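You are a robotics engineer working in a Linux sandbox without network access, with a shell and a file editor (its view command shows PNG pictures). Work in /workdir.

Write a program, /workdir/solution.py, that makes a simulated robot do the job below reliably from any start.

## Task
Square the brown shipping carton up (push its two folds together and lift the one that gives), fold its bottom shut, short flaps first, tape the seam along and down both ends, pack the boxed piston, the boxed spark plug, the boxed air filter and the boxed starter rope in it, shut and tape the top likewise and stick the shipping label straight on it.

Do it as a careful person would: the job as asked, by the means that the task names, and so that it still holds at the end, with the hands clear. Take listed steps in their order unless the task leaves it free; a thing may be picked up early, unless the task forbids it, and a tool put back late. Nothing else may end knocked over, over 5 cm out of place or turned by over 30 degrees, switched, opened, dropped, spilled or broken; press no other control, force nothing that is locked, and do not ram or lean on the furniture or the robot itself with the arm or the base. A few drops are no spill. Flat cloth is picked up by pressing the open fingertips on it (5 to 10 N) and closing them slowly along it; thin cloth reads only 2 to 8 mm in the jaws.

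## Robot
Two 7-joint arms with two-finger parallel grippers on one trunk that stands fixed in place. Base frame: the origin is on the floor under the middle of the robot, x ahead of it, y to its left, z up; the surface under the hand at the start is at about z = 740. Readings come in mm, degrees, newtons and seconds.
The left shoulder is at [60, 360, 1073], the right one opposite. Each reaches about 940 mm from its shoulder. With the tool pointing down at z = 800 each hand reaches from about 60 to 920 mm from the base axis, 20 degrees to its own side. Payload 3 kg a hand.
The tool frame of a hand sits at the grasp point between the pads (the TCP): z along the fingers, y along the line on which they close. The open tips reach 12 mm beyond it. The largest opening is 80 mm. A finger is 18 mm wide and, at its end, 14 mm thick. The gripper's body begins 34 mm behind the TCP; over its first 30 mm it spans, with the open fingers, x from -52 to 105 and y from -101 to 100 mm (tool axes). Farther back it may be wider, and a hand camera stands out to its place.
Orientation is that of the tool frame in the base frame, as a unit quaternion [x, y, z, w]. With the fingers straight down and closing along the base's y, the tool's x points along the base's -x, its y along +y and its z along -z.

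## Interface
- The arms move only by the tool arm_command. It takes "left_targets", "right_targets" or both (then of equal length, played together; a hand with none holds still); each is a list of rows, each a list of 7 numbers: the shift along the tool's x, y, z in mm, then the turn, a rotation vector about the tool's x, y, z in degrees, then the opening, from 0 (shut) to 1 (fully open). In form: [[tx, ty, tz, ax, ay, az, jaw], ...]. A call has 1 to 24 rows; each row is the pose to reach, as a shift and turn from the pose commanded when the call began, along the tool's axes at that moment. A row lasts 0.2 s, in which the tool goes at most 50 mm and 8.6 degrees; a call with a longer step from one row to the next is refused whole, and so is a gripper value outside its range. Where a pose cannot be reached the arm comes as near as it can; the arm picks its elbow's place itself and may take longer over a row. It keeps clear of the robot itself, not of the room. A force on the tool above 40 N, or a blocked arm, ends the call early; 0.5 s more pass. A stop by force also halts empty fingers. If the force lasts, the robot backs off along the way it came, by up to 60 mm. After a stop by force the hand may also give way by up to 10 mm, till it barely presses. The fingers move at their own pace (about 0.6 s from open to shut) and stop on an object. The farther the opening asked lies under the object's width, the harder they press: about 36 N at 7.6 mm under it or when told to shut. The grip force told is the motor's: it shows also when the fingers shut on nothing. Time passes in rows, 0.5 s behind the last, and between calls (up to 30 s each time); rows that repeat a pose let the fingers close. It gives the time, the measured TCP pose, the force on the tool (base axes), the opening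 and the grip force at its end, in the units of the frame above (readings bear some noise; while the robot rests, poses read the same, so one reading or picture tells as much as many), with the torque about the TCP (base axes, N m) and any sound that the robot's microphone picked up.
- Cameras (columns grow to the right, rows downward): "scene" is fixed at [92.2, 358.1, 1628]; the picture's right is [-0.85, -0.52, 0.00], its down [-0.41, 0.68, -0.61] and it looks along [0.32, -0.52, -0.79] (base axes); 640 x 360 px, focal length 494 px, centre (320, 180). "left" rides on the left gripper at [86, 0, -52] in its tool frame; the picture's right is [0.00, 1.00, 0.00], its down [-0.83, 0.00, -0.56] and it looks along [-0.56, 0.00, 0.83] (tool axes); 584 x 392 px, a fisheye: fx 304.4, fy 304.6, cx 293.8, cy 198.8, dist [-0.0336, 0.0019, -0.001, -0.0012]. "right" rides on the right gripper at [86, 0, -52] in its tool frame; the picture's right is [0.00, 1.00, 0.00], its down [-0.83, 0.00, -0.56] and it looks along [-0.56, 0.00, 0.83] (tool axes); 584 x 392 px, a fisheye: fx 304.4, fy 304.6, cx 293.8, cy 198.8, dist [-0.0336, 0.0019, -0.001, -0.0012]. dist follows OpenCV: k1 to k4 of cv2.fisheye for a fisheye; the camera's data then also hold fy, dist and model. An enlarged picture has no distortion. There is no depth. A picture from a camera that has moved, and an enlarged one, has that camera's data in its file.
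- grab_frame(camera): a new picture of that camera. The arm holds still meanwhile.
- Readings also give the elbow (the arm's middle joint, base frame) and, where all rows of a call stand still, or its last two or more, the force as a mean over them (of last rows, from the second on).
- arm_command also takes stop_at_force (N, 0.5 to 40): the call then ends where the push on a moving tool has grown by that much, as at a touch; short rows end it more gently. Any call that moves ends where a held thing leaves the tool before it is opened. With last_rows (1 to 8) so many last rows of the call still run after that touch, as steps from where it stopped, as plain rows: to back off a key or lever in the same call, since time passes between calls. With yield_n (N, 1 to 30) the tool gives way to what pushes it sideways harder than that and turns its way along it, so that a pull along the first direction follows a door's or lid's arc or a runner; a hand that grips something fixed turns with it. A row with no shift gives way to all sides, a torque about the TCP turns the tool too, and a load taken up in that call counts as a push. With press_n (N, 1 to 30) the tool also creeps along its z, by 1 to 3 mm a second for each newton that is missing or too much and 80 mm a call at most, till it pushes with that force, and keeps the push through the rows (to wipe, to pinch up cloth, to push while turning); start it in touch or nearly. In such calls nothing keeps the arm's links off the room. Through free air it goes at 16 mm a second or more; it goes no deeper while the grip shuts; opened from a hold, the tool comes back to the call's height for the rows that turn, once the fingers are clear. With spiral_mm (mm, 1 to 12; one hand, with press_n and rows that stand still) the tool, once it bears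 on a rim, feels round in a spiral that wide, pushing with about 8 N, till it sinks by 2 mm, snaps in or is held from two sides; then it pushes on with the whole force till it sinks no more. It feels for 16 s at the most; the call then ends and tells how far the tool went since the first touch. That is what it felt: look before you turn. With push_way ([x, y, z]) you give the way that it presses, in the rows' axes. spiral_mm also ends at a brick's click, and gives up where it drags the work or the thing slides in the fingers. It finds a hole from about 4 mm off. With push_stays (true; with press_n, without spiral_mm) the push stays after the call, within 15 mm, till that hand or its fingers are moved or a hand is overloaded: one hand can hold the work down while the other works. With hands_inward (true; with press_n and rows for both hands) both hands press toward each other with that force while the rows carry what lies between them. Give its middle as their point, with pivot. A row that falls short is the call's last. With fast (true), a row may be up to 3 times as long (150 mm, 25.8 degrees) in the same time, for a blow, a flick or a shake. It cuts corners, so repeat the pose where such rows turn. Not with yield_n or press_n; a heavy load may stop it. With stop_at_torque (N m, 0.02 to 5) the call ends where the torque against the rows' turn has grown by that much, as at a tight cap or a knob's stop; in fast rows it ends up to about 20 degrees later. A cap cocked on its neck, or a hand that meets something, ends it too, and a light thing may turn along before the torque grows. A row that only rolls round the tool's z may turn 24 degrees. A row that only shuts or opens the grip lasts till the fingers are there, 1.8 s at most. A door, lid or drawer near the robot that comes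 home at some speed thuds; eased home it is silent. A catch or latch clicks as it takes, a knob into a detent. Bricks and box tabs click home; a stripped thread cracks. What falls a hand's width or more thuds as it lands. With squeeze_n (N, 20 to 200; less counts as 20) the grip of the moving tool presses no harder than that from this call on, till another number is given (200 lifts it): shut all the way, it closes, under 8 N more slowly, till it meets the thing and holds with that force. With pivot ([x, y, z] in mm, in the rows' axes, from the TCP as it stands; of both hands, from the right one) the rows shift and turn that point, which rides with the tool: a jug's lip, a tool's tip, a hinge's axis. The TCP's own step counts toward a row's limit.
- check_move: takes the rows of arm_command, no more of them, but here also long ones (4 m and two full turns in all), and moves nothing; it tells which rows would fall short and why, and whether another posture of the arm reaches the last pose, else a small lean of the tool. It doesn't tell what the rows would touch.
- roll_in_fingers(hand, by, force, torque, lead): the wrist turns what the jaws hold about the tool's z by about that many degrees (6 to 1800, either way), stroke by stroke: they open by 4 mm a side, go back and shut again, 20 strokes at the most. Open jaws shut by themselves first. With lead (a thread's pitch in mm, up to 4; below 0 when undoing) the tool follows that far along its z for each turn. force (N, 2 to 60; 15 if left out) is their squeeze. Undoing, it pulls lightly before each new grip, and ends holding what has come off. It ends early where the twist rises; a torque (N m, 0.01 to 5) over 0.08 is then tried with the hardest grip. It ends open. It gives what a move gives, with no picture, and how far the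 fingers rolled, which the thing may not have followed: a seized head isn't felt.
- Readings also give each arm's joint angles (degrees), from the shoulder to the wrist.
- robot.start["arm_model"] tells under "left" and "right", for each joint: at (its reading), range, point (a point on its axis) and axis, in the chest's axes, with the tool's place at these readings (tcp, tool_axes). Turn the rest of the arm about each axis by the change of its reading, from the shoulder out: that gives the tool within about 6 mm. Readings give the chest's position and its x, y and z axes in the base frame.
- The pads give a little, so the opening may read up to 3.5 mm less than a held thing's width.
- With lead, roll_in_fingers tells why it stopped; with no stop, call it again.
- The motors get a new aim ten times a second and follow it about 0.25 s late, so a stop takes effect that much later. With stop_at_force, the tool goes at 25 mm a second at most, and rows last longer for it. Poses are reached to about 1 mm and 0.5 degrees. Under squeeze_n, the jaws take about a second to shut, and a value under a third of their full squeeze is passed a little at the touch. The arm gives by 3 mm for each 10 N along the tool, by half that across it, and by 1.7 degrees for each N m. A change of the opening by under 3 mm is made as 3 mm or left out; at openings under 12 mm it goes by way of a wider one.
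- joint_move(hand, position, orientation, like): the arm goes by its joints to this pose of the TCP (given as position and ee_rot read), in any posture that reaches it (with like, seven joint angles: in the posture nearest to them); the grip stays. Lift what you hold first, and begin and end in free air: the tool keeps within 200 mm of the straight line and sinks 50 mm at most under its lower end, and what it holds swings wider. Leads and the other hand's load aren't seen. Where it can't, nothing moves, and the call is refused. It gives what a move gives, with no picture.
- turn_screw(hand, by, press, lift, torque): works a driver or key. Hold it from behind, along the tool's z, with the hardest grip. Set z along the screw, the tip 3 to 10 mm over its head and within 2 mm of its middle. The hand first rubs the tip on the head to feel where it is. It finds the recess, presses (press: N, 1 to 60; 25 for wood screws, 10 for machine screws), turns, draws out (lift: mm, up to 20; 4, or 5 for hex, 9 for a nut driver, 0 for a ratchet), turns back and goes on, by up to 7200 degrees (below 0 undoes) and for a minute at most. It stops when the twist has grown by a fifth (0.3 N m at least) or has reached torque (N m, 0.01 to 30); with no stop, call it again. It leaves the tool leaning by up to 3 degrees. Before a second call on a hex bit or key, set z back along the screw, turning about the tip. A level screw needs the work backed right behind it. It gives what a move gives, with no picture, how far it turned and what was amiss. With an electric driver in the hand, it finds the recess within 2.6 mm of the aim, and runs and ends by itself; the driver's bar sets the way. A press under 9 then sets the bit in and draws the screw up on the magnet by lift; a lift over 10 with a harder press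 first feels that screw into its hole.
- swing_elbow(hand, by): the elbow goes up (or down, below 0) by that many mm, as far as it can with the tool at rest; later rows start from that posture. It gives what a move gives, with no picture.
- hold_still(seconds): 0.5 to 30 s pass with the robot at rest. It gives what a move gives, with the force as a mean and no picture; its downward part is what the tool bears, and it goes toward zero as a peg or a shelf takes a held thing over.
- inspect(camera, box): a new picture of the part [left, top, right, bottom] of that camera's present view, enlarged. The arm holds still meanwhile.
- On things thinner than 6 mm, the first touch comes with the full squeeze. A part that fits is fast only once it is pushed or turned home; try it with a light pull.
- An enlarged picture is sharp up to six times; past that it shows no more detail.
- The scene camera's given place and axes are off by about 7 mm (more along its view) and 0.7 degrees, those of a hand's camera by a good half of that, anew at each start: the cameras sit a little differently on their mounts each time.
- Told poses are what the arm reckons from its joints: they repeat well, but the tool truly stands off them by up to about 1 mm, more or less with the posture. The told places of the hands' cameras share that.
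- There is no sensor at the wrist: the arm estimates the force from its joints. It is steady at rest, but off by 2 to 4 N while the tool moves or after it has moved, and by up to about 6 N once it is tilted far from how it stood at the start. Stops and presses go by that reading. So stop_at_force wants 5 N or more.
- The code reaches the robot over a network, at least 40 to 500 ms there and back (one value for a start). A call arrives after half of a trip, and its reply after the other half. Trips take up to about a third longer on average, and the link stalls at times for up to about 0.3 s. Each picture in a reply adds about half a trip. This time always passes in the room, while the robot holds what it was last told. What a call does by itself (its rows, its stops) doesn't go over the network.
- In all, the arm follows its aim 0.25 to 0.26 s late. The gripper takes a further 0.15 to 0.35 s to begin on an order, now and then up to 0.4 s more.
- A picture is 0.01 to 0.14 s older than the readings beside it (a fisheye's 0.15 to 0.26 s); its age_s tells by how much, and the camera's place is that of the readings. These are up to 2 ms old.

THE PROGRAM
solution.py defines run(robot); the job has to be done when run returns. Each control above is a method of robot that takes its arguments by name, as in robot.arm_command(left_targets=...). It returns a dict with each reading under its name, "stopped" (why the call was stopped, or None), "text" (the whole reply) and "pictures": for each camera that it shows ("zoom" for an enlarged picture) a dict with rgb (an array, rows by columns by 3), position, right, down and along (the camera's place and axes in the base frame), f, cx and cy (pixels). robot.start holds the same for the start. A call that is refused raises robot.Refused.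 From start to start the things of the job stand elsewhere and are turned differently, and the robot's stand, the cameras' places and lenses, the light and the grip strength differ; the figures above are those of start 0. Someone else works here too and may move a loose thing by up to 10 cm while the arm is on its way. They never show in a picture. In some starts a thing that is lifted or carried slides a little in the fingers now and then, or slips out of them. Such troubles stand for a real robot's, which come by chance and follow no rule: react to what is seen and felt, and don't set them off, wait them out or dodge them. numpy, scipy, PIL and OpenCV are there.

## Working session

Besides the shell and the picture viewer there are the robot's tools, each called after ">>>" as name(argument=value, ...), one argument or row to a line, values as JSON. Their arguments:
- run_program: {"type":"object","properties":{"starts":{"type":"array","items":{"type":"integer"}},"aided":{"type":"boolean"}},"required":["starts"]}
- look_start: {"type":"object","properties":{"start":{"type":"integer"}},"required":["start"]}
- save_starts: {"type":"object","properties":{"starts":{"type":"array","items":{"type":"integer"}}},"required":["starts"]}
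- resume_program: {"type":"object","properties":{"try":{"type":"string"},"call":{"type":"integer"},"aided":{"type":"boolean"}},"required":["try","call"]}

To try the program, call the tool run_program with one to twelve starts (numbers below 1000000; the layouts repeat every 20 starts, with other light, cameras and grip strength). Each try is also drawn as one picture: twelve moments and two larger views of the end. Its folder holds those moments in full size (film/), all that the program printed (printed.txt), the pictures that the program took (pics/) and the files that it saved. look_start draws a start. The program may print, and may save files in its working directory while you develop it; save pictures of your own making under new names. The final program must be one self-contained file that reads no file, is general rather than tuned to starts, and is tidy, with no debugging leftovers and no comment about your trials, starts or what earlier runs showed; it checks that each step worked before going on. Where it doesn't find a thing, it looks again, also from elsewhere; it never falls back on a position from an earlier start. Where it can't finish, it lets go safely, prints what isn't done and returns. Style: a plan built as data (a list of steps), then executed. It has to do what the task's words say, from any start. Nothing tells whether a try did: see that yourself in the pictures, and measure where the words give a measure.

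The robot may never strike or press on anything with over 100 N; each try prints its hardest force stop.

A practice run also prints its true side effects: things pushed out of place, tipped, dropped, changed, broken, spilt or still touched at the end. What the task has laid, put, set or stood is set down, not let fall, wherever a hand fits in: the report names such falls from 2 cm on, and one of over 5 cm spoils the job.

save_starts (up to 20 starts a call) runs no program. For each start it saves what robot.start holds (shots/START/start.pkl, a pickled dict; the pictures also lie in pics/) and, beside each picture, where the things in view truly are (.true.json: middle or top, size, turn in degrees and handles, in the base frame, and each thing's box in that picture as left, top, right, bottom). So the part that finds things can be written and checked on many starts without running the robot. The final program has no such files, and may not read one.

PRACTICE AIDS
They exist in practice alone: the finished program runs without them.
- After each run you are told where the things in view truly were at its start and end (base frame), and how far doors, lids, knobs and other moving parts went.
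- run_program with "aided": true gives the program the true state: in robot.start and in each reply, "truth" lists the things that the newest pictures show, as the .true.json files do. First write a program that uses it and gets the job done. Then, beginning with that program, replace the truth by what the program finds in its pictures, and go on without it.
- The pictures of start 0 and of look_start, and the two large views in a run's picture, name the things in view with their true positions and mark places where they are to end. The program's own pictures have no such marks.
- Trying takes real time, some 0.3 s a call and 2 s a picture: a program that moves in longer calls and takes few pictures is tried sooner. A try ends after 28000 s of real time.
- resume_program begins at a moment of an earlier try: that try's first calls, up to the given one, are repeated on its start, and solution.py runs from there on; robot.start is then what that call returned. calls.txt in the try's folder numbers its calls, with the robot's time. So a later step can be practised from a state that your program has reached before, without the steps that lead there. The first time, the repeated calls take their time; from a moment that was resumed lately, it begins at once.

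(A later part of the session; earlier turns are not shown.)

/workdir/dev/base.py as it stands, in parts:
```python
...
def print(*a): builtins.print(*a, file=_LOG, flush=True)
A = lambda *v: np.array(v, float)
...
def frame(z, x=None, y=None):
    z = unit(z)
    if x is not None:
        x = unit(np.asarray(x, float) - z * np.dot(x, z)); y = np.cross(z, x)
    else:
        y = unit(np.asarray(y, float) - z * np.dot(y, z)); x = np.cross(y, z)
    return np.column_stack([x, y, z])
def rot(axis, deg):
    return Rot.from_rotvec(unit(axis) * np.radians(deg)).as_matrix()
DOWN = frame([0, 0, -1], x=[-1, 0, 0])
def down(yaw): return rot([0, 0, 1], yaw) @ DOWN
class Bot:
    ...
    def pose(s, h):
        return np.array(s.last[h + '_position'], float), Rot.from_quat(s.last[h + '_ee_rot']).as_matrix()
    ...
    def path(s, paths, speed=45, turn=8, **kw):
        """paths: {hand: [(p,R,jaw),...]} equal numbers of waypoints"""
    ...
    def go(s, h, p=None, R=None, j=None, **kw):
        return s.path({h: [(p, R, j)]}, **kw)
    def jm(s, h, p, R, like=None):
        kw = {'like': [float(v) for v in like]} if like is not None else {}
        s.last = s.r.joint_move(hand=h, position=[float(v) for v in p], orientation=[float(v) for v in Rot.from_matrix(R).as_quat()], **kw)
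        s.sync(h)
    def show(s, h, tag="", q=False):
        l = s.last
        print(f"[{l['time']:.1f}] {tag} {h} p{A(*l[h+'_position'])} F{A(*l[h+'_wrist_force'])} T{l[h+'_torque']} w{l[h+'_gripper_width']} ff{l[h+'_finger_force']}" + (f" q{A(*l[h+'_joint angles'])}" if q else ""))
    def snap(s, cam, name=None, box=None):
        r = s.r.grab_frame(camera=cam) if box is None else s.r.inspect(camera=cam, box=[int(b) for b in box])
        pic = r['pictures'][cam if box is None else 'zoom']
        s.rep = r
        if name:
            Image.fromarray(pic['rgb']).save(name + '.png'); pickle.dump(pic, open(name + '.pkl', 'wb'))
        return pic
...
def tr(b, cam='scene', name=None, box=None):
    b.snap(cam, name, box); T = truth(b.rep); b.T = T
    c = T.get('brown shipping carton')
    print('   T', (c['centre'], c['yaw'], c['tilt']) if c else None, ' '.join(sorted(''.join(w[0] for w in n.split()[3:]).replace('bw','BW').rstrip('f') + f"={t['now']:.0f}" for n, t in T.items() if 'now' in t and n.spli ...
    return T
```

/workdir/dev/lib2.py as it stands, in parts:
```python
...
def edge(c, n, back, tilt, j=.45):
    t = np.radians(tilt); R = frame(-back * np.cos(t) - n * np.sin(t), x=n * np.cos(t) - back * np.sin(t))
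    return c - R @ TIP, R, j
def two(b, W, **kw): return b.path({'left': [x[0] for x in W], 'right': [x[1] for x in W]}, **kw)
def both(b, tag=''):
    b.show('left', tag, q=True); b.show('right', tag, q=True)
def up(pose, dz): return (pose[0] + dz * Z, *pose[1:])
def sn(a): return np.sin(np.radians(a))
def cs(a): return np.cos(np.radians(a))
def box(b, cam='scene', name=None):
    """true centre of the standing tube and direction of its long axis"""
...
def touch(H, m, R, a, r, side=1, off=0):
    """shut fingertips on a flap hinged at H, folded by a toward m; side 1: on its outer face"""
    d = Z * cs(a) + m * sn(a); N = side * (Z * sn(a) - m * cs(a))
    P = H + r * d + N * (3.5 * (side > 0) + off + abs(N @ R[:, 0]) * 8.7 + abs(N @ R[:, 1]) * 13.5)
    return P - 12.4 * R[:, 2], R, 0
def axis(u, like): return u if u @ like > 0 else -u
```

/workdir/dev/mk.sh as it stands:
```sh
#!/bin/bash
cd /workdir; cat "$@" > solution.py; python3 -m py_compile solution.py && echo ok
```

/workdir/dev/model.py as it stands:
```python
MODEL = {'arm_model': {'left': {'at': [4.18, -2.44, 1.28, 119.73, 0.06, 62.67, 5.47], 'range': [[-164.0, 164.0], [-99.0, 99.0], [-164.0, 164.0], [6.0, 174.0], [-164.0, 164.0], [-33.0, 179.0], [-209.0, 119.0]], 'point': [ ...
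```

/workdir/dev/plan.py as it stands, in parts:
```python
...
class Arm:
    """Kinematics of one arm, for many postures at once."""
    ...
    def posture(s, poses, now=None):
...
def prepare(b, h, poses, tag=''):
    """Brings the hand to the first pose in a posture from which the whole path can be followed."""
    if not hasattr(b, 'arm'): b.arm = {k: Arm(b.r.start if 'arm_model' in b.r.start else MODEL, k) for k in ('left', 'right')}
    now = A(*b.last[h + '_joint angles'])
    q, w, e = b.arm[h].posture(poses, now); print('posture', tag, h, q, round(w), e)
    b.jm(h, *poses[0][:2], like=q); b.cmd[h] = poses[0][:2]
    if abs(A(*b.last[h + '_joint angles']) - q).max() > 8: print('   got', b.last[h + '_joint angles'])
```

```bash
cd /workdir
cat >> dev/lib2.py <<'EOF'
def roof(H, m, R, a, dz=0):
    P = H + 85 * (Z * cs(a) + m * sn(a)) + (Z * abs(sn(a)) * 3.5 * (a > 0) - 1.75 * m * cs(a)) + dz * Z
    return P - 12.4 * R[:, 2], R, 0
def geo(b):
    c, u = box(b); t = axis(u, A(-1, 1, 0)); return A(c[0], c[1], 876), t, np.cross(Z, t)
EOF
cat > dev/e14.py <<'EOF'
def run(robot):
    b = Bot(robot); C = A(582, -187, 828); goal = A(550, -195, 875)
    b.go('right', b.cmd['right'][0] + 100 * Z)
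    def hold(c, a, t, sq, yaw=0):
        Q = rot(Z, yaw) @ rot(Y, a); return [edge(c + Q @ A(0, s * (123.5 - sq / 2), 50), s * Q @ Y, Q @ Z, t) for s in (1, -1)]
    a = hold(C, 0, 65, -40)
    W = [hold(C, 0, 65, 12), hold(C + 50 * Z, 0, 65, 12)] + [hold(goal + Z * dz, an, t, 12, yw) for an, t, dz, yw in [(0, 68, 50, 0), (30, 72, 50, 10), (60, 78, 50, 20), (90, 85, 40, 35), (90, 85, 10, 40)]]
    for i, h in enumerate(('left', 'right')): prepare(b, h, [up(a[i], 150), a[i]] + [w[i] for w in W])
    two(b, [a], speed=20); two(b, W[:1], speed=3); both(b, 'squeeze'); tr(b)
    two(b, W[1:], speed=10, turn=4); both(b, 'turned'); tr(b)
    two(b, [hold(goal - 10 * Z, 90, 85, 12, 40)], stop_at_force=5); both(b, 'down'); tr(b)
    n = rot(Z, 40) @ Y
    two(b, [((b.cmd['left'][0] + 30 * n, None, None), (b.cmd['right'][0] - 30 * n, None, None))], speed=3)
    two(b, [((b.cmd['left'][0] + 40 * n + 200 * Z, None, None), (b.cmd['right'][0] - 40 * n + 200 * Z, None, None))], speed=25)
    b.jm('left', A(520, 250, 1100), DOWN, like=[4, -2, 1, 120, 0, 63, 5])
    c, t, s = geo(b); R = frame(-Z, x=s)
    def start(H, m, R):
        b.path({'right': [roof(H, m, R, 0, 30)]}); b.path({'right': [roof(H, m, R, 0, 5)]}, speed=8)
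        b.path({'right': [roof(H, m, R, 0, -6)]}, stop_at_force=5); b.show('right', 'top')
    H = c + 51 * Z + 85 * s
    prepare(b, 'right', [roof(H, -s, R, 0, 60), roof(H, -s, R, -60), roof(c + 47 * Z + 120 * t, -t, R, 0), roof(c + 47 * Z - 120 * t, t, R, 0)]); start(H, -s, R)
    for a, dz in ((-5, -2), (-10, -2), (-20, -1), (-30, 0), (-45, 0), (-70, 0)):
        b.path({'right': [roof(H, -s, R, a, dz)]}, speed=4); b.show('right', a); tr(b)
    b.go('right', b.cmd['right'][0] + 100 * Z, speed=25); c, t, s = geo(b)
    R = frame(-Z, x=s)
    for n in (t, -t):
        H = c + 47 * Z + 120 * n - 10 * s; start(H, -n, R)
        b.path({'right': [roof(H, -n, R, a, dz) for a, dz in ((5, -2), (10, -2), (20, -1), (30, 0), (40, 0))]}, speed=4); b.show('right', 40); tr(b)
        W = [touch(H, -n, R, a, r) for a, r in [(50, 82), (70, 66), (90, 50), (110, 48), (132, 52)]]
        b.path({'right': W[:-2]}, speed=8); b.show('right', 90); tr(b)
        b.path({'right': W[-2:]}, stop_at_force=8); b.show('right', 132); tr(b)
        b.go('right', b.cmd['right'][0] + 170 * Z, speed=25); c, t, s = geo(b)
    b.snap('scene', 'short')
EOF
dev/mk.sh dev/base.py dev/model.py dev/plan.py dev/lib2.py dev/e14.py
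```

```text
ok
```

>>> resume_program(
  try="019_start33",
  call=30,
  aided=true,
)

```text
start 33: the program ran to its end; ended at 177 s after 56 calls; force stops 1, the hardest at 42 N; side effects: none; picture: runs/023_start33/film.png
truly, at the start (base frame, mm): brown shipping carton middle [580.0, -95.0, 742.0], turned -90.0 degrees; boxed piston middle [519.0, 248.0, 768.0], turned -150.0 degrees; brown shipping carton inside top [535.0, -95.0, 828.0], turned -90.0 degrees; boxed spark plug middle [625.0, 142.0, 753.0], turned -115.0 degrees; boxed air filter middle [640.0, 289.0, 757.0], turned -136.0 degrees; boxed starter rope middle [502.0, 122.0, 755.0], turned 109.0 degrees; shipping label middle [720.0, 150.0, 815.0], turned -90.0 degrees; brown shipping carton back top flap middle [674.0, -265.0, 752.0], turned to 0.0 degrees (shut 90.0, open 0.0); brown shipping carton back wall middle [580.0, -265.0, 752.0], turned to 178.0 degrees (shut 90.0, open 0.0); brown shipping carton front top flap middle [674.0, -95.0, 742.0], turned to 0.0 degrees (shut 90.0, open 0.0); brown shipping carton left top flap middle [670.0, -60.0, 749.0], turned to 0.0 degrees (shut 90.0, open 0.0); brown shipping carton left wall middle [580.0, -60.0, 749.0], turned to 2.0 degrees (shut 90.0, open 0.0); brown shipping carton back bottom flap middle [486.0, -265.0, 752.0], turned to 0.0 degrees (shut 90.0, open 0.0); carton leaflet middle [959.0, -230.0, 873.0], turned -90.0 degrees; label feeder middle [746.0, 150.0, 777.0], turned -90.0 degrees; brown shipping carton front bottom flap middle [486.0, -95.0, 742.0], turned to 0.0 degrees (shut 90.0, open 0.0)
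truly, at the end (base frame, mm): brown shipping carton middle [451.0, -266.0, 876.0], turned -51.0 degrees; boxed piston middle [519.0, 248.0, 768.0], turned -150.0 degrees; brown shipping carton inside top [518.0, -211.0, 921.0], turned -51.0 degrees; boxed spark plug middle [625.0, 142.0, 753.0], turned -115.0 degrees; boxed air filter middle [640.0, 289.0, 757.0], turned -136.0 degrees; boxed starter rope middle [502.0, 122.0, 755.0], turned 109.0 degrees; shipping label middle [720.0, 150.0, 815.0], turned -90.0 degrees; brown shipping carton back bottom flap middle [590.0, -161.0, 970.0], turned to -0.7 degrees (shut 90.0, open 0.0); brown shipping carton right bottom flap middle [575.0, -279.0, 946.0], turned to 58.7 degrees (shut 90.0, open 0.0); brown shipping carton front bottom flap middle [450.0, -267.0, 970.0], turned to -1.5 degrees (shut 90.0, open 0.0); brown shipping carton left bottom flap middle [466.0, -149.0, 945.0], turned to 59.1 degrees (shut 90.0, open 0.0); brown shipping carton back wall middle [590.0, -162.0, 876.0], turned to 92.2 degrees (shut 90.0, open 0.0); brown shipping carton right wall middle [597.0, -308.0, 876.0], turned to 87.8 degrees (shut 90.0, open 0.0); brown shipping carton left wall middle [444.0, -119.0, 876.0], turned to 87.8 degrees (shut 90.0, open 0.0); brown shipping carton back top flap middle [589.0, -162.0, 783.0], turned to 0.6 degrees (shut 90.0, open 0.0); brown shipping carton right top flap middle [597.0, -308.0, 787.0], turned to 0.0 degrees (shut 90.0, open 0.0)
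truly, parts that move: brown shipping carton back top flap turns from 90 (shut) to 0 (open) degrees: 0 at the start, -0.1 to 2.9 on the way, 0.6 at the end; brown shipping carton back wall turns from 90 (shut) to 0 (open) degrees: 178 at the start, 87.8 to 178 on the way, 92.2 at the end; brown shipping carton front top flap turns from 90 (shut) to 0 (open) degrees: 0 at the start, 0 to 3.1 on the way, -0 at the end; brown shipping carton left top flap turns from 90 (shut) to 0 (open) degrees: 0 at the start, -0.1 to 0 on the way, -0.1 at the end; brown shipping carton left wall turns from 90 (shut) to 0 (open) degrees: 2 at the start, 2 to 92.2 on the way, 87.8 at the end; brown shipping carton back bottom flap turns from 90 (shut) to 0 (open) degrees: 0 at the start, -0.7 to 0 on the way, -0.7 at the end; brown shipping carton front bottom flap turns from 90 (shut) to 0 (open) degrees: 0 at the start, -9.3 to 0.3 on the way, -1.5 at the end; brown shipping carton right wall turns from 90 (shut) to 0 (open) degrees: 89.6 at the start, 87.7 to 92.2 on the way, 87.8 at the end
```

```bash
cd /workdir; dev/lg 70 170
```

```text
runs/023_start33
posture  left [ -20.1   22.9   51.7  117.7   74.2   40.4 -122.9] 15 [ -24.    53.9   57.6  132.   148.7   56.1 -120.4]
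posture  right [ 87.4 -84.6 -89.1 125.1 -22.8  59.8 -77.3] -36 [ 156.2  -96.7 -112.9   28.5    3.   129.4  -21.7]
  off left [2.3 6.  0. ] 0.1
  off right [ 0.9 -5.9  0.4] 0.5
[80.3] squeeze left p[584.3 -48.6 875.4] F[ 1.2 13.8  1.2] T[-0.15, -0.12, -0.51] w36.4 ff0.7 q[ -11.4   44.2   45.9  111.8   76.6   30.8 -139.4]
[80.3] squeeze right p[ 582.9 -325.3  875.8] F[  0.7 -10.2  -0.3] T[0.02, 0.3, -0.52] w36.1 ff0.1 q[  93.1  -83.5 -106.6  125.4  -22.7   48.4  -91.5]
   T ([583.0, -187.0, 742.0], -90.0, 0) bb=0 bt=0 lb=0 lt=0 lw=90 rb=-0 rt=-0 rw=90
  off left [-3.9  3.9 -2. ] 0.3
  off right [ 1.1 -6.6  0.1] 1.0
[92.0] turned left p[494.6 -63.8 883. ] F[-4.5 15.   4.1] T[0.32, -0.39, -0.37] w36.3 ff0.0 q[ -23.5   52.5   56.7  133.1  148.8   57.4 -119.7]
[92.0] turned right p[ 667.5 -274.4  885.1] F[  9.6 -11.8  -0.9] T[-0.24, 0.37, -0.43] w36.0 ff0.0 q[ 156.3  -96.8 -113.2   26.9    3.4  129.8  -21.7]
   T ([480.0, -250.0, 884.0], -51.0, 90) bb=0 bt=0 ft=0 lb=0 lt=0 lw=90 rb=-0 rt=-0 rw=90
STOP stopped in row 1 (left hand): the force on the tool changed by as much as was asked; the commanded pose now lies on the row's line
[94.5] down left p[493.8 -63.3 874.2] F[4.5 3.  1.4] T[0.3, -0.25, -0.5] w36.3 ff0.0 q[ -22.6   53.8   55.1  132.7  147.4   59.2 -119.9]
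[94.5] down right p[ 667.6 -274.8  884.6] F[1.  1.1 1.5] T[-0.15, 0.53, -0.29] w36.1 ff0.1 q[ 156.1  -96.5 -113.4   27.5    3.   129.4  -21.9]
   T ([481.0, -251.0, 877.0], -50.0, 90) bb=0 bt=-0 fb=0 lb=0 lt=0 lw=89 rb=-0 rt=-0 rw=89
STOP right hand out of reach, approached as far as the arm can: row 2 (row 2: joint 2 at its end (1 is at the shoulder); short by 5.0 m
STOP right hand out of reach, approached as far as the arm can: row 7 (row 7: the arm is stretched; short by 23.0 mm and 0.0 degrees)
   T ([480.0, -251.0, 876.0], -50.0, 90) bb=0 bt=-0 fb=0 ft=1 lb=0 rb=-0 rt=-0 rw=89
   box [ 547.5 -196.   876. ] -50.0
posture  right [-62.8 -53.4  62.3 134.3  46.   81.4 -62.9] 21 [-98.  -47.9  90.4 114.1  50.6  73.8 -66.1]
STOP stopped in row 1 (right hand): the force on the tool changed by as much as was asked; the commanded pose now lies on the row's lin
[117.6] top right p[ 481.2 -252.  1025.2] F[0.  1.2 1.1] T[-0.22, 0.04, -0.03] w0.0 ff32.9
[119.2] -5 right p[ 476.2 -256.1 1025.1] F[-0.6  2.6  6.1] T[-0.2, 0.01, -0.02] w0.0 ff33.0
   T ([478.0, -253.0, 876.0], -50.0, 89) bb=0 fb=0 ft=1 lb=0 lw=89 rb=-0 rt=-0 rw=89
[121.2] -10 right p[ 470.5 -260.4 1024.6] F[-0.3  2.   8.7] T[-0.1, 0.05, 0.07] w0.0 ff33.0
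   T ([475.0, -255.0, 876.0], -50.0, 87) bb=0 fb=0 ft=1 lb=0 lw=89 rb=-0 rt=-0 rw=89
  off right [0.3 0.2 5. ] 0.4
[123.7] -20 right p[ 459.2 -270.2 1023.3] F[-1.1  1.4 13. ] T[-0.06, 0.06, -0.06] w0.0 ff32.9
   T ([469.0, -260.0, 876.0], -50.0, 84) bb=0 fb=0 lb=0 lt=0 lw=89 rb=-0 rt=-0 rw=89
  off right [0.  0.  8.7] 0.4
[126.3] -30 right p[ 448.7 -278.9 1021.7] F[-3.5  0.3 21.4] T[-0.01, 0.16, -0.02] w0.0 ff32.6
   T ([464.0, -264.0, 875.0], -50.0, 81) bb=0 fb=0 lb=0 lt=0 lw=89 rb=-0 rt=-0 rw=89
STOP stopped in row 5 (right hand): the force on the tool passed its limit at 42 N (the readings are from after the stop); the commande
[128.9] -45 right p[ 441.4 -285.1 1020.5] F[-0.6  0.5  0.4] T[-0.12, 0.01, -0.09] w9.9 ff0.5
   T ([471.0, -256.0, 876.0], -50.0, 90) bb=-0 fb=-1 ft=1 lb=0 lw=89 rb=-0 rt=-0 rw=89
[133.7] -70 right p[ 421.1 -302.6  967.5] F[-0.8 -0.1 -0.4] T[-0.06, 0.11, 0.06] w0.0 ff0.1
   T ([471.0, -256.0, 876.0], -50.0, 90) bb=-0 fb=-1 lb=0 lt=0 lw=89 rb=-0 rt=-0 rw=89
   T ([471.0, -256.0, 876.0], -50.0, 90) bb=-0 fb=-1 lb=0 lt=0 lw=89 rb=-0 rt=-0 rw=89
   box [ 538.5 -201.5  876. ] -50.0
STOP stopped in row 1 (right hand): the force on the tool changed by as much as was asked; the commanded pose now lies on the row's lin
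[142.4] top right p[ 469.1 -102.6 1021.2] F[ 0.3 -0.6  0.2] T[0.09, 0.06, -0.06] w0.0 ff0.0
[146.6] 40 right p[ 502.9 -143.8 1004.9] F[0.4 0.4 6.5] T[-0.06, 0.15, -0.07] w0.0 ff0.0
   T ([473.0, -257.0, 876.0], -50.0, 90) bb=-0 bt=1 fb=-1 lb=37 lt=0 lw=89 rb=-0 rw=89
[150.2] 90 right p[ 500.7 -142.   941.1] F[ 2.9 -0.1  5.8] T[-0.38, 0.43, -0.02] w0.0 ff0.1
   T ([453.0, -238.0, 876.0], -48.0, 90) bb=-0 bt=1 fb=-7 ft=3 lb=88 lt=-0 lw=92 rb=-0 rw=92
[153.0] 132 right p[ 498.4 -138.1  911.7] F[0.7 0.5 4.7] T[-0.16, 0.41, 0.01] w0.1 ff0.1
   T ([450.0, -238.0, 876.0], -47.0, 89) bb=-0 bt=1 fb=-6 ft=3 lb=110 lt=-0 lw=92 rb=-0 rw=92
   T ([443.0, -240.0, 876.0], -47.0, 90) bb=-0 bt=1 fb=-1 ft=2 lb=59 lt=-0 lw=92 rb=-0 rw=92
   box [ 505.5 -179.   876. ] -47.0
STOP stopped in row 1 (right hand): the force on the tool changed by as much as was asked; the commanded pose now lies on the row's lin
[161.9] top right p[ 589.6 -266.6 1021.3] F[-0.1 -0.5  1.7] T[0.06, -0.1, 0.04] w0.0 ff0.0
[166.3] 40 right p[ 555.7 -221.9 1005.8] F[-1.9  0.   8.4] T[0.19, -0.05, -0.05] w0.0 ff0.1
   T ([438.0, -230.0, 876.0], -47.0, 90) bb=-0 bt=3 fb=-1 lb=59 lw=88 rb=35 rt=0 rw=88
[170.0] 90 right p[ 558.4 -224.9  941.6] F[-1.2  2.2  8.1] T[-0.41, 0.25, 0.08] w0.0 ff0.0
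   T ([459.0, -255.0, 876.0], -50.0, 90) bb=-1 bt=1 fb=-9 lb=59 lw=88 rb=87 rt=0 rw=88
[172.8] 132 right p[ 559.9 -228.1  912. ] F[0.7 1.  7.3] T[-0.38, 0.33, 0.0] w0.0 ff0.8
   T ([456.0, -259.0, 876.0], -50.0, 90) bb=-1 bt=1 fb=-9 lb=76 lw=88 rb=110 rt=0 rw=88
   T ([451.0, -266.0, 876.0], -51.0, 90) bb=-1 bt=1 fb=-2 lb=59 lw=88 rb=59 rt=0 rw=88
   box [ 520.5 -213.5  876. ] -51.0
```

```bash
cd /workdir
cat >> dev/lib2.py <<'EOF'
def gun_at(c, t, psi, tau=30, f=1, n=Z, back=177):
    gx = -(n * cs(psi) + t * sn(psi)); gy = -t * cs(psi) + n * sn(psi); G = np.column_stack([gx, gy, np.cross(gx, gy)])
    return c + G @ A(-back, 32, 0), G @ frame(A(sn(tau), 0, -cs(tau)), x=f * A(cs(tau), 0, sn(tau))), 0
EOF
cat > dev/e15.py <<'EOF'
def run(robot):
    b = Bot(robot); c, t, s = geo(b); R = frame(-Z, x=s)
    def nip(H, n, a, r, gap, off=0):
        P = H + r * (Z * cs(a) - n * sn(a)) + (3.5 + off) * (Z * sn(a) + n * cs(a))
        return P + n * (gap / 2 + 13.5 * np.clip((95 - a) / 10, 0, 1)) + 12.4 * Z, R, gap / 80
    for n in (-t, t):
        H = c + 47 * Z + 120 * n - 25 * s
        W = [nip(H, n, 55, 48, 56, 10)] + [nip(H, n, a, r, 56) for a, r in [(60, 48), (75, 48), (85, 48), (95, 48), (110, 48), (130, 48), (140, 50)]]
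        b.path({'right': [up(W[0], 80)]}); b.path({'right': W[:1]}, speed=20); b.path({'right': W[1:-2]}, speed=6); b.show('right', 110); tr(b)
        b.path({'right': W[-2:]}, speed=5); b.show('right', 140); tr(b)
        for g in (40, 28, 20, 14):
            p = H + n * (3.5 - g / 2) + (12.4 - 41) * Z
            b.path({'right': [(p, R, g / 80)] * 3}, speed=5); b.show('right', g); tr(b)
        b.path({'right': [(p - 20 * n, R, .7)] * 3}, speed=8); tr(b)
        b.go('right', b.cmd['right'][0] + 170 * Z, speed=20); c, t, s = geo(b)
    b.snap('scene', 'short')
    def start(H, m, R):
        b.path({'right': [roof(H, m, R, 0, 40)]}); b.path({'right': [roof(H, m, R, 0, 5)]}, speed=8)
        b.path({'right': [roof(H, m, R, 0, -6)]}, stop_at_force=5); b.show('right', 'top')
    for n in (s, -s):
        H = c + 51 * Z + 85 * n; start(H, -n, R)
        b.path({'right': [roof(H, -n, R, a, dz) for a, dz in ((5, -2), (10, -2), (20, -1), (30, 0), (40, 0))]}, speed=4); b.show('right', 40); tr(b)
        b.path({'right': [roof(H, -n, R, a) for a in (50, 60, 70, 82)]}, speed=6); b.show('right', 82); tr(b)
        b.path({'right': [roof(H, -n, R, a, 4) for a in (70, 55, 40)] + [roof(H, -n, R, 40, 80)]}, speed=12); c, t, s = geo(b)
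    b.go('right', A(500, -520, 1100), down(2), .55); tr(b, 'scene', 'long')
EOF
dev/mk.sh dev/base.py dev/model.py dev/plan.py dev/lib2.py dev/e15.py; tail -2 runs/023_start33/calls.txt
```

```text
ok
85 176.4 s grab_frame
86 177.1 s grab_frame
```

>>> resume_program(
  try="023_start33",
  call=86,
  aided=true,
)

```text
start 33: the program ran to its end; ended at 275 s after 58 calls; force stops 1, the hardest at 40 N; side effects: none; picture: runs/024_start33/film.png
truly, at the start (base frame, mm): brown shipping carton middle [580.0, -95.0, 742.0], turned -90.0 degrees; boxed piston middle [519.0, 248.0, 768.0], turned -150.0 degrees; brown shipping carton inside top [535.0, -95.0, 828.0], turned -90.0 degrees; boxed spark plug middle [625.0, 142.0, 753.0], turned -115.0 degrees; boxed air filter middle [640.0, 289.0, 757.0], turned -136.0 degrees; boxed starter rope middle [502.0, 122.0, 755.0], turned 109.0 degrees; shipping label middle [720.0, 150.0, 815.0], turned -90.0 degrees; brown shipping carton back top flap middle [674.0, -265.0, 752.0], turned to 0.0 degrees (shut 90.0, open 0.0); brown shipping carton back wall middle [580.0, -265.0, 752.0], turned to 178.0 degrees (shut 90.0, open 0.0); brown shipping carton front top flap middle [674.0, -95.0, 742.0], turned to 0.0 degrees (shut 90.0, open 0.0); brown shipping carton left top flap middle [670.0, -60.0, 749.0], turned to 0.0 degrees (shut 90.0, open 0.0); brown shipping carton left wall middle [580.0, -60.0, 749.0], turned to 2.0 degrees (shut 90.0, open 0.0); brown shipping carton back bottom flap middle [486.0, -265.0, 752.0], turned to 0.0 degrees (shut 90.0, open 0.0); carton leaflet middle [959.0, -230.0, 873.0], turned -90.0 degrees; label feeder middle [746.0, 150.0, 777.0], turned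 -90.0 degrees; brown shipping carton front bottom flap middle [486.0, -95.0, 742.0], turned to 0.0 degrees (shut 90.0, open 0.0)
truly, at the end (base frame, mm): brown shipping carton middle [478.0, -238.0, 876.0], turned -52.0 degrees; boxed piston middle [519.0, 248.0, 768.0], turned -150.0 degrees; brown shipping carton inside top [546.0, -184.0, 921.0], turned -52.0 degrees; boxed spark plug middle [625.0, 142.0, 753.0], turned -115.0 degrees; boxed air filter middle [640.0, 289.0, 757.0], turned -136.0 degrees; boxed starter rope middle [502.0, 122.0, 755.0], turned 109.0 degrees; shipping label middle [720.0, 150.0, 815.0], turned -90.0 degrees; brown shipping carton front bottom flap middle [500.0, -220.0, 960.0], turned to 41.2 degrees (shut 90.0, open 0.0); brown shipping carton right bottom flap middle [597.0, -246.0, 925.0], turned to 88.0 degrees (shut 90.0, open 0.0); brown shipping carton right wall middle [623.0, -281.0, 876.0], turned to 88.7 degrees (shut 90.0, open 0.0); red tape gun middle [594.0, -506.0, 769.0], turned 2.0 degrees; brown shipping carton back bottom flap middle [594.0, -150.0, 960.0], turned to 41.0 degrees (shut 90.0, open 0.0); label feeder middle [746.0, 150.0, 777.0], turned -90.0 degrees; brown shipping carton left wall middle [472.0, -90.0, 876.0], turned to 88.7 degrees (shut 90.0, open 0.0); brown shipping carton right top flap middle [623.0, -281.0, 787.0], turned to 0.1 degrees (shut 90.0, open 0.0); brown shipping carton left bottom flap middle [497.0, -124.0, 918.0], turned to 96.6 degrees (shut 90.0, open 0.0)
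truly, parts that move: brown shipping carton back top flap turns from 90 (shut) to 0 (open) degrees: 0 at the start, -0.1 to 3 on the way, 1.5 at the end; brown shipping carton back wall turns from 90 (shut) to 0 (open) degrees: 178 at the start, 90.1 to 178 on the way, 91.3 at the end; brown shipping carton front top flap turns from 90 (shut) to 0 (open) degrees: 0 at the start, -0.6 to 2.5 on the way, -0 at the end; brown shipping carton left top flap turns from 90 (shut) to 0 (open) degrees: 0 at the start, -0.1 to 0 on the way, -0.1 at the end; brown shipping carton left wall turns from 90 (shut) to 0 (open) degrees: 2 at the start, 2 to 89.9 on the way, 88.7 at the end; brown shipping carton back bottom flap turns from 90 (shut) to 0 (open) degrees: 0 at the start, -0.2 to 79.7 on the way, 41 at the end; brown shipping carton front bottom flap turns from 90 (shut) to 0 (open) degrees: 0 at the start, -0.1 to 80 on the way, 41.2 at the end; brown shipping carton right wall turns from 90 (shut) to 0 (open) degrees: 89.6 at the start, 87.6 to 89.9 on the way, 88.7 at the end
```

```bash
cd /workdir; dev/lg 70 150
```

```text
runs/024_start33
   T ([470.0, -206.0, 876.0], -54.0, 90) bb=-0 fb=0 ft=-0 lb=49 lw=88 rb=16 rt=0 rw=88
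   box [ 542. -157.  876.] -54.0
  off right [ 1.  -0.6  6.6] 1.0
[184.6] 110 right p[ 623.  -225.2  928.9] F[-0.2 -0.8 13.1] T[-0.59, -0.33, -0.04] w55.9 ff0.9
   T ([486.0, -230.0, 897.0], -54.0, 90) bb=-0 bt=1 fb=0 ft=0 lb=49 rb=109 rt=0 rw=88
[187.5] 140 right p[ 629.  -233.7  901.2] F[-0.6  0.6  4.6] T[-0.08, -0.07, -0.08] w55.7 ff0.1
   T ([499.0, -248.0, 906.0], -53.0, 89) bb=-0 bt=1 fb=0 ft=0 lb=44 rb=153 rt=0 rw=88
[190.4] 40 right p[ 623.  -226.2  895.6] F[0.3 0.7 3.9] T[-0.07, -0.04, -0.01] w39.6 ff0.1
   T ([493.0, -240.0, 902.0], -53.0, 90) bb=-0 bt=1 fb=0 ft=0 lb=44 rb=152 rt=0 rw=88
[192.9] 28 right p[ 626.  -230.7  895.8] F[-0.6  0.8  2.5] T[-0.22, -0.04, -0.1] w27.6 ff0.1
   T ([496.0, -244.0, 904.0], -53.0, 90) bb=-0 bt=1 fb=0 ft=0 lb=44 rb=147 rt=0 rw=88
[195.1] 20 right p[ 629.  -234.   895.3] F[-0.6 -0.2  2.6] T[-0.06, -0.05, -0.05] w19.5 ff0.1
   T ([499.0, -247.0, 905.0], -54.0, 90) bb=-0 bt=1 fb=0 ft=0 lb=44 rb=146 rt=0 rw=89
[197.6] 14 right p[ 630.4 -236.1  895.3] F[-0.6  0.8  2.8] T[-0.07, -0.03, 0.02] w13.4 ff0.0
   T ([500.0, -249.0, 906.0], -54.0, 90) bb=-0 bt=1 fb=0 ft=1 lb=44 rb=144 rt=0 rw=89
   T ([500.0, -248.0, 899.0], -54.0, 90) bb=-0 bt=0 fb=0 ft=1 lb=39 rb=144 rt=0 rw=89
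   T ([480.0, -236.0, 876.0], -51.0, 90) bb=-0 bt=0 fb=-0 lb=38 lw=88 rb=91 rt=0 rw=88
   box [ 549.5 -183.   876. ] -51.0
[212.1] 110 right p[509.5 -85.  924.6] F[-0.6  0.4  6.3] T[-0.05, -0.07, 0.07] w56.0 ff0.3
   T ([487.0, -246.0, 876.0], -51.0, 90) bb=-0 bt=1 fb=-0 ft=1 lb=110 lt=-0 lw=88 rb=86
[215.0] 140 right p[502.7 -76.7 901.3] F[ 1.7 -0.4  2.8] T[-0.09, 0.02, 0.1] w56.1 ff0.8
   T ([482.0, -240.0, 883.0], -51.0, 90) bb=-0 bt=0 fb=-0 ft=1 lb=139 lt=-0 lw=88 rb=86
[217.7] 40 right p[508.  -82.9 896.6] F[-1.3  2.4  3.4] T[-0.1, 0.09, 0.01] w38.4 ff2.2
   T ([478.0, -235.0, 876.0], -51.0, 90) bb=-0 bt=0 fb=-0 ft=1 lb=139 lt=-0 lw=88 rb=86
[220.2] 28 right p[504.4 -78.9 895. ] F[ 1.   0.5 -0.1] T[-0.08, 0.12, -0.11] w26.7 ff2.4
   T ([477.0, -236.0, 876.0], -52.0, 90) bb=-0 bt=0 fb=-0 ft=1 lb=150 lt=-0 lw=88 rb=86
STOP stopped in row 3 (right hand): the held thing left the tool; the commanded pose is now the measured one
[222.1] 20 right p[501.6 -75.3 895.2] F[0.4 0.7 0. ] T[-0.05, 0.01, -0.05] w17.6 ff2.9
   T ([476.0, -235.0, 876.0], -52.0, 90) bb=-0 bt=0 fb=-0 ft=1 lb=156 lt=-0 lw=88 rb=86
[224.8] 14 right p[500.8 -73.1 894.7] F[ 0.  -0.3  1.2] T[-0.1, -0.1, -0.11] w14.3 ff2.5
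   T ([477.0, -235.0, 876.0], -52.0, 90) bb=-0 bt=0 fb=-0 ft=1 lb=165 lt=-0 lw=88 rb=86
   T ([478.0, -237.0, 876.0], -52.0, 90) bb=-0 bt=0 fb=-0 ft=1 lb=130 lt=-0 lw=88 rb=86
   T ([477.0, -235.0, 876.0], -51.0, 90) bb=-0 bt=0 fb=-0 lb=97 lt=-0 lw=88 rb=86 rw=88
   box [ 547. -183.  876.] -51.0
STOP stopped in row 1 (right hand): the force on the tool changed by as much as was asked; the commanded pose now lies on the row's lin
[238.7] top right p[ 479.8 -237.  1025.2] F[-0.3 -0.6  1.7] T[0.05, 0.01, -0.05] w0.0 ff30.4
[242.9] 40 right p[ 523.  -203.2 1010. ] F[-0.7 -0.7  7.6] T[0.05, -0.08, 0.06] w0.0 ff30.3
   T ([481.0, -232.0, 876.0], -51.0, 90) bb=-0 fb=36 ft=-1 lb=97 lw=88 rb=86 rt=0 rw=88
[247.0] 82 right p[ 546.5 -183.3  955.8] F[0.4 0.8 2.7] T[-0.09, 0.07, 0.0] w0.0 ff30.6
   T ([477.0, -235.0, 876.0], -51.0, 90) bb=-0 bt=0 fb=80 ft=2 lb=97 lw=88 rb=89 rw=88
   T ([478.0, -234.0, 876.0], -51.0, 90) bb=-0 fb=41 ft=2 lb=97 lw=88 rb=87 rt=0 rw=88
   box [ 547.5 -182.5  876. ] -51.0
STOP stopped in row 1 (right hand): the force on the tool changed by as much as was asked; the commanded pose now lies on the row's lin
[257.3] top right p[ 614.8 -127.3 1025.1] F[-0.1  0.1 -0.4] T[0.03, 0.02, -0.07] w0.0 ff30.6
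[261.7] 40 right p[ 571.9 -162.5 1010.4] F[-2.   4.4  7.2] T[-0.17, 0.01, -0.03] w0.0 ff30.4
   T ([475.0, -239.0, 876.0], -52.0, 90) bb=35 bt=-0 fb=41 lb=97 lt=-0 lw=89 rb=88 rw=89
[265.9] 82 right p[ 547.9 -182.4  956.3] F[-1.7  0.9  3.4] T[-0.13, -0.01, 0.08] w0.0 ff30.2
   T ([479.0, -237.0, 876.0], -52.0, 90) bb=80 bt=3 fb=41 ft=-0 lb=97 lw=89 rb=89 rw=89
   T ([478.0, -238.0, 876.0], -52.0, 90) bb=41 bt=2 fb=41 lb=97 lt=-0 lw=89 rb=88 rw=89
   box [ 547.5 -185.5  876. ] -52.0
   T ([478.0, -238.0, 876.0], -52.0, 90) bb=41 fb=41 lb=97 lw=89 rb=88 rt=0 rw=89
```

```bash
cd /workdir
cat > dev/t4.py <<'EOF'
import sys; sys.path.insert(0,'/workdir/dev')
import os; os.chdir('/workdir/tmp')
for f in ('base','model','plan','lib2'): exec(open(f'/workdir/dev/{f}.py').read())
from builtins import print
arm = Arm(MODEL,'right')
def tape(c, t, top, tau, f, pe=55):
    g = lambda l, z, psi: gun_at(A(c[0], c[1], 0) + l*t + (top+z)*Z, t, psi, tau, f)
    return [g(-150,40,0), g(-150,-60,0), g(-135,-60,0), g(-135,12,0), g(0,12,10), g(135,12,pe), g(135,-65,pe), g(160,-65,30)]
for yaw in (90,110,130,150,180,-90):
  t = rot(Z,yaw)@X
  for tau,f in ((0,-1),(0,1),(25,1),(50,1)):
    print(yaw, tau, f, end=': ')
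    for c in ((440,-195),(500,-195),(560,-195),(500,-100),(560,-100)):
        print([int(arm.posture(tape(c,t,top,tau,f))[1]) for top in (930,849)], end=' ', flush=True)
    print()
EOF
time python3 dev/t4.py
```

```text
90 0 -1: [-24, -99] [-22, -99] [-99, -99] [2, 2] [0, -99] 
90 0 1: [-24, -99] [-22, -99] [-99, -99] [-11, -56] [-16, -99] 
90 25 1: [3, 0] [13, 2] [21, 6] [10, 4] [3, 6] 
90 50 1: [5, 4] [15, 15] [24, 9] [17, 16] [24, 14] 
110 0 -1: [-10, -44] [-13, -41] [-15, -36] [-16, -53] [-16, -46] 
110 0 1: [-10, -43] [-13, -36] [-15, -31] [-17, -59] [-15, -56] 
110 25 1: [7, 3] [9, 0] [3, 5] [14, 1] [9, 5] 
110 50 1: [14, 10] [22, 5] [13, 3] [17, 9] [15, 9] 
130 0 -1: [-10, -51] [-17, -39] [-22, -28] [-12, -42] [-16, -31] 
130 0 1: [-11, -51] [-17, -39] [-22, -30] [-12, -25] [-16, -19] 
130 25 1: [3, -3] [0, -7] [3, -8] [-3, 1] [3, -2] 
130 50 1: [10, 7] [17, 6] [15, 5] [14, 11] [18, 14] 
150 0 -1: [-22, -22] [-9, -6] [0, 0] [-18, -18] [-6, -7] 
150 0 1: [-26, -25] [-10, -26] [-3, -9] [-20, -26] [-12, -22] 
150 25 1: [-3, -10] [-2, -20] [-9, -27] [1, -13] [0, -21] 
150 50 1: [-4, -4] [1, 0] [7, 1] [13, 8] [16, 7] 
180 0 -1: [-169, -22] [-13, -9] [-2, 0] [-12, -8] [-1, 1] 
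180 0 1: [-201, -26] [-13, -15] [-3, -4] [-11, -12] [-2, -3] 
180 25 1: [-2216, -1685] [-1076, -590] [-18, -16] [-9, -9] [0, -9] 
180 50 1: [-3195, -1093] [-858, -28] [-36, -11] [-4, -10] [0, -11] 
-90 0 -1: [29, 36] [22, 23] [-99, -99] [-99, -99] [-99, -99] 
-90 0 1: [23, 19] [16, 14] [-99, -99] [-99, -99] [-99, -99] 
-90 25 1: [25, 21] [23, 16] [-99, -99] [-99, -99] [-99, -99] 
-90 50 1: [26, 24] [26, 22] [25, 21] [30, 25] [-99, -99] 
real	0m32.336s
user	0m32.012s
sys	0m0.145s
```

```bash
cd /workdir; cat >> dev/lib2.py <<'EOF'
def zoom(b, cam, name, P, half):
    pic = b.snap(cam); d = A(*P) - pic['position']; x, y, z = d @ pic['right'], d @ pic['down'], d @ pic['along']
    k = np.arctan2(np.hypot(x, y), z) / max(np.hypot(x, y), 1e-9) if 'dist' in pic else 1 / z
    u, v = pic['cx'] + pic['f'] * x * k, pic['cy'] + pic['f'] * y * k
    h = half / np.linalg.norm(d) * pic['f']; H, W = pic['rgb'].shape[:2]
    return b.snap(cam, name, [max(0, u - h), max(0, v - h), min(W, u + h), min(H, v + h)])
def gun(b, cam='right', name=None):
    T = tr(b, cam, name); g = T.get('red tape gun')
    if g:
        p, R = b.pose('right'); print('   gun in tool', R.T @ (A(*g['centre']) - p), R.T @ (A(*g['handles'][0]) - p), g['tilt'])
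EOF
cat > dev/e16.py <<'EOF'
def run(robot):
    b = Bot(robot); c, t, s = geo(b); top = 930.5; tau = 50
    g = b.T['red tape gun']; Q = rot(Z, g['yaw']); G = A(*g['centre']) + rot(Z, g['yaw'] - 2) @ A(-88.5, -20, 0) + Q @ A(52, 0, 0); print(g)
    R = Q @ frame(A(sn(tau), 0, -cs(tau)), x=A(cs(tau), 0, sn(tau)))
    prepare(b, 'right', [(G + 200 * Z, R), (G, R)]); b.go('right', G + 40 * Z, R, .55); b.go('right', G, speed=8)
    b.path({'right': [(None, None, 0)] * 6}); b.show('right'); gun(b, name='g0')
    b.go('right', G + 100 * Z, speed=10); b.show('right'); gun(b, name='g1'); b.go('right', G + 350 * Z, speed=25)
    P = A(c[0], c[1], top + 12.4) + 70 * t; R = frame(-Z - .2 * t, x=t)
    prepare(b, 'left', [(P + 120 * Z, R), (P, R)]); b.go('left', P + 70 * Z, R, 1); b.go('left', P + 6 * Z, speed=8); b.go('left', P - 10 * Z, stop_at_force=8); b.show('left'); tr(b)
    b.go('left', b.cmd['left'][0] - 2 * Z); b.show('left'); c, t, s = geo(b)
    g = lambda l, z, psi: gun_at(A(c[0], c[1], top + z) + l * t, t, psi, tau)
    prepare(b, 'right', [g(-170, 150, 0), g(-150, -60, 0), g(-135, 12, 0), g(0, 12, 10), g(135, 12, 55), g(135, -65, 55)]); gun(b, name='g2')
    b.path({'right': [g(-160, -55, 0)]}, speed=20); b.path({'right': [g(-125, -55, 0)]}, stop_at_force=5); b.show('right', 'wall'); gun(b, name='g3')
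    l = (b.cmd['right'][0] - g(0, -55, 0)[0]) @ t; print('l', l)
    b.path({'right': [g(l + 2, -55, 0)]}); b.show('right', 'press'); gun(b, name='g4')
    b.path({'right': [g(l + 2, -25, 0)]}, speed=5); b.show('right', 'up'); gun(b, name='g5')
    b.path({'right': [g(l + 2, -2, 0)] + [g(l + 12 - 10 * cs(a), -2 + 11.5 * sn(a), 0) for a in (30, 60, 90)]}, speed=4); b.show('right', 'corner'); gun(b, name='g6')
    b.path({'right': [g(-75, 9.5, 0)]}, speed=5); b.show('right', 'top'); gun(b, name='g7'); zoom(b, 'scene', 'z1', c + 50 * Z - 80 * t, 150)
EOF
dev/mk.sh dev/base.py dev/model.py dev/plan.py dev/lib2.py dev/e16.py; tail -1 runs/024_start33/calls.txt
```

```text
ok
144 274.1 s grab_frame
```

>>> resume_program(
  try="024_start33",
  call=144,
  aided=true,
)

```text
start 33: the program crashed; ended at 307 s after 17 calls; force stops 1, the hardest at 49 N; side effects: parcel back bottom is still touched; parcel front bottom is still touched; parcel gun is still touched; picture: runs/025_start33/film.png
truly, at the start (base frame, mm): brown shipping carton middle [580.0, -95.0, 742.0], turned -90.0 degrees; boxed piston middle [519.0, 248.0, 768.0], turned -150.0 degrees; brown shipping carton inside top [535.0, -95.0, 828.0], turned -90.0 degrees; boxed spark plug middle [625.0, 142.0, 753.0], turned -115.0 degrees; boxed air filter middle [640.0, 289.0, 757.0], turned -136.0 degrees; boxed starter rope middle [502.0, 122.0, 755.0], turned 109.0 degrees; shipping label middle [720.0, 150.0, 815.0], turned -90.0 degrees; brown shipping carton back top flap middle [674.0, -265.0, 752.0], turned to 0.0 degrees (shut 90.0, open 0.0); brown shipping carton back wall middle [580.0, -265.0, 752.0], turned to 178.0 degrees (shut 90.0, open 0.0); brown shipping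 carton front top flap middle [674.0, -95.0, 742.0], turned to 0.0 degrees (shut 90.0, open 0.0); brown shipping carton left top flap middle [670.0, -60.0, 749.0], turned to 0.0 degrees (shut 90.0, open 0.0); brown shipping carton left wall middle [580.0, -60.0, 749.0], turned to 2.0 degrees (shut 90.0, open 0.0); brown shipping carton back bottom flap middle [486.0, -265.0, 752.0], turned to 0.0 degrees (shut 90.0, open 0.0); carton leaflet middle [959.0, -230.0, 873.0], turned -90.0 degrees; label feeder middle [746.0, 150.0, 777.0], turned -90.0 degrees; brown shipping carton front bottom flap middle [486.0, -95.0, 742.0], turned to 0.0 degrees (shut 90.0, open 0.0)
truly, at the end (base frame, mm): brown shipping carton middle [478.0, -238.0, 876.0], turned -52.0 degrees; boxed piston middle [519.0, 248.0, 768.0], turned -150.0 degrees; brown shipping carton inside top [546.0, -184.0, 921.0], turned -52.0 degrees; boxed spark plug middle [625.0, 142.0, 753.0], turned -115.0 degrees; boxed air filter middle [640.0, 289.0, 757.0], turned -136.0 degrees; boxed starter rope middle [502.0, 122.0, 755.0], turned 109.0 degrees; shipping label middle [720.0, 150.0, 815.0], turned -90.0 degrees; brown shipping carton left bottom flap middle [498.0, -124.0, 918.0], turned to 96.6 degrees (shut 90.0, open 0.0); red tape gun middle [588.0, -506.0, 1105.0], turned 2.0 degrees; brown shipping carton front bottom flap middle [512.0, -211.0, 931.0], turned to 84.6 degrees (shut 90.0, open 0.0); brown shipping carton back bottom flap middle [583.0, -160.0, 931.0], turned to 84.5 degrees (shut 90.0, open 0.0); brown shipping carton left wall middle [472.0, -90.0, 876.0], turned to 88.7 degrees (shut 90.0, open 0.0); brown shipping carton back wall middle [617.0, -133.0, 876.0], turned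 to 91.3 degrees (shut 90.0, open 0.0); brown shipping carton right bottom flap middle [597.0, -246.0, 924.0], turned to 89.5 degrees (shut 90.0, open 0.0); brown shipping carton left top flap middle [472.0, -90.0, 786.0], turned to -0.1 degrees (shut 90.0, open 0.0); brown shipping carton front top flap middle [479.0, -237.0, 783.0], turned to 0.8 degrees (shut 90.0, open 0.0)
truly, parts that move: brown shipping carton back top flap turns from 90 (shut) to 0 (open) degrees: 0 at the start, -0.1 to 3 on the way, 1.5 at the end; brown shipping carton back wall turns from 90 (shut) to 0 (open) degrees: 178 at the start, 90.6 to 178 on the way, 91.3 at the end; brown shipping carton front top flap turns from 90 (shut) to 0 (open) degrees: 0 at the start, -0.6 to 2.5 on the way, 0.8 at the end; brown shipping carton left top flap turns from 90 (shut) to 0 (open) degrees: 0 at the start, -0.1 to 0 on the way, -0.1 at the end; brown shipping carton left wall turns from 90 (shut) to 0 (open) degrees: 2 at the start, 2 to 88.7 on the way, 88.7 at the end; brown shipping carton back bottom flap turns from 90 (shut) to 0 (open) degrees: 0 at the start, -0.2 to 84.5 on the way, 84.5 at the end; brown shipping carton front bottom flap turns from 90 (shut) to 0 (open) degrees: 0 at the start, -0.1 to 84.6 on the way, 84.6 at the end; brown shipping carton right bottom flap turns from 90 (shut) to 0 (open) degrees: 15.8 at the start, 15.8 to 153.2 on the way, 89.5 at the end
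Traceback (most recent call last):
  File "solution.py", line 220, in run
    prepare(b, 'right', [g(-170, 150, 0), g(-150, -60, 0), g(-135, 12, 0), g(0, 12, 10), g(135, 12, 55), g(135, -65, 55)]); gun(b, name='g2')
    ~~~~~~~^^^^^^^^^^^^^^^^^^^^^^^^^^^^^^^^^^^^^^^^^^^^^^^^^^^^^^^^^^^^^^^^^^^^^^^^^^^^^^^^^^^^^^^^^^^^^^^^^^^^^^^^^^^^^^^
  File "solution.py", line 162, in prepare
    b.jm(h, *poses[0][:2], like=q); b.cmd[h] = poses[0][:2]
    ~~~~^^^^^^^^^^^^^^^^^^^^^^^^^^
  File "solution.py", line 79, in jm
    s.last = s.r.joint_move(hand=h, position=[float(v) for v in p], orientation=[float(v) for v in Rot.from_matrix(R).as_quat()], **kw)
             ~~~~~~~~~~~~~~^^^^^^^^^^^^^^^^^^^^^^^^^^^^^^^^^^^^^^^^^^^^^^^^^^^^^^^^^^^^^^^^^^^^^^^^^^^^^^^^^^^^^^^^^^^^^^^^^^^^^^^^^^^^
Refused: it found no way there; nothing moved
```

```bash
cd /workdir; dev/lg 70 170; dev/mv 3 0.7 g0 g2 g4 g5 g7 z1
```

```text
runs/025_start33
   T ([478.0, -238.0, 876.0], -52.0, 90) bb=41 fb=41 lb=97 lw=89 rb=88 rt=0 rw=89
   box [ 547.5 -185.5  876. ] -52.0
{'name': 'red tape gun', 'centre': [594.0, -506.0, 769.0], 'size': [307.0, 125.0, 58.0], 'yaw': 2.0, 'tilt': 0, 'foot_top_z': [740.0, 798.0], 'handles': [[501.0, -526.0, 
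posture  right [ 75.9  31.6 -94.2 145.2 119.5  40.9  67.5] 14 [ 43.8  53.  -55.8 138.8 149.7  57.1  51.7]
STOP stopped in row 5 (right hand): the force on the tool passed its limit at 49 N (the readings are from after the stop); the commande
[287.7]  right p[ 558.  -525.6  786.2] F[-1.3  0.8  1.5] T[0.02, 0.41, -0.24] w21.8 ff43.4
   T ([478.0, -238.0, 876.0], -52.0, 90) bt=2 fb=41 ft=1 rb=88 rt=0 rw=89
   gun in tool [ 16.  -17.2  36.5] [-54.5   0.4 -24.5] 6
[291.3]  right p[ 555.7 -524.1  867.8] F[-1.2 -0.4 -3.5] T[0.02, 0.28, -0.32] w21.8 ff43.2
   T ([478.0, -238.0, 876.0], -52.0, 90) bb=41 bt=2 fb=41 ft=1 rb=88 rt=0 rw=89
   gun in tool [ 16.6 -17.8  36.4] [-54.7  -0.1 -23.8] 6
  off right [-7.2 -0.3 -1. ] 1.2
posture  left [ 47.4  14.3   0.2 104.1   1.   50.3  -4.9] 32 [ 47.4  22.9   0.3 110.4   1.3  35.4  -5.3]
  off left [ 0.6 -0.6  6.2] 0.6
STOP stopped in row 1 (left hand): the force on the tool changed by as much as was asked; the commanded pose now lies on the row's line
[304.0]  left p[ 505.1 -131.8  947.6] F[0.  2.7 7.2] T[-0.13, -0.05, -0.08] w79.9 ff0.1
   T ([478.0, -238.0, 876.0], -52.0, 90) bb=84 fb=84 ft=1 lb=97 lt=-0 lw=89 rb=90
[305.8]  left p[ 505.3 -131.5  946.9] F[1.3 0.8 9.4] T[-0.12, -0.08, -0.08] w79.8 ff0.1
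   T ([478.0, -238.0, 876.0], -52.0, 90) bb=84 fb=85 ft=1 lb=97 lt=-0 lw=89 rb=90
   box [ 547.5 -185.5  876. ] -52.0
posture  right [ 89.8 -48.9 -70.4 110.8 -36.9  50.9 -12.9] 18 [ 72.2  -1.9  -7.9 143.5 -87.6  58.2  70.6]Traceback (most recent call last):
  File "/workdir/tmp/mont.py", line 15, in <module>
    mont(sys.argv[4:],sys.argv[1],int(sys.argv[2]),float(sys.argv[3]))
    ~~~~^^^^^^^^^^^^^^^^^^^^^^^^^^^^^^^^^^^^^^^^^^^^^^^^^^^^^^^^^^^^^^
  File "/workdir/tmp/mont.py", line 4, in mont
    ims=[Image.open(f).convert('RGB') for f in files]
         ~~~~~~~~~~^^^
    fp = builtins.open(filename, "rb")
FileNotFoundError: [Errno 2] No such file or directory: 'runs/025_start33/g2.png'
```

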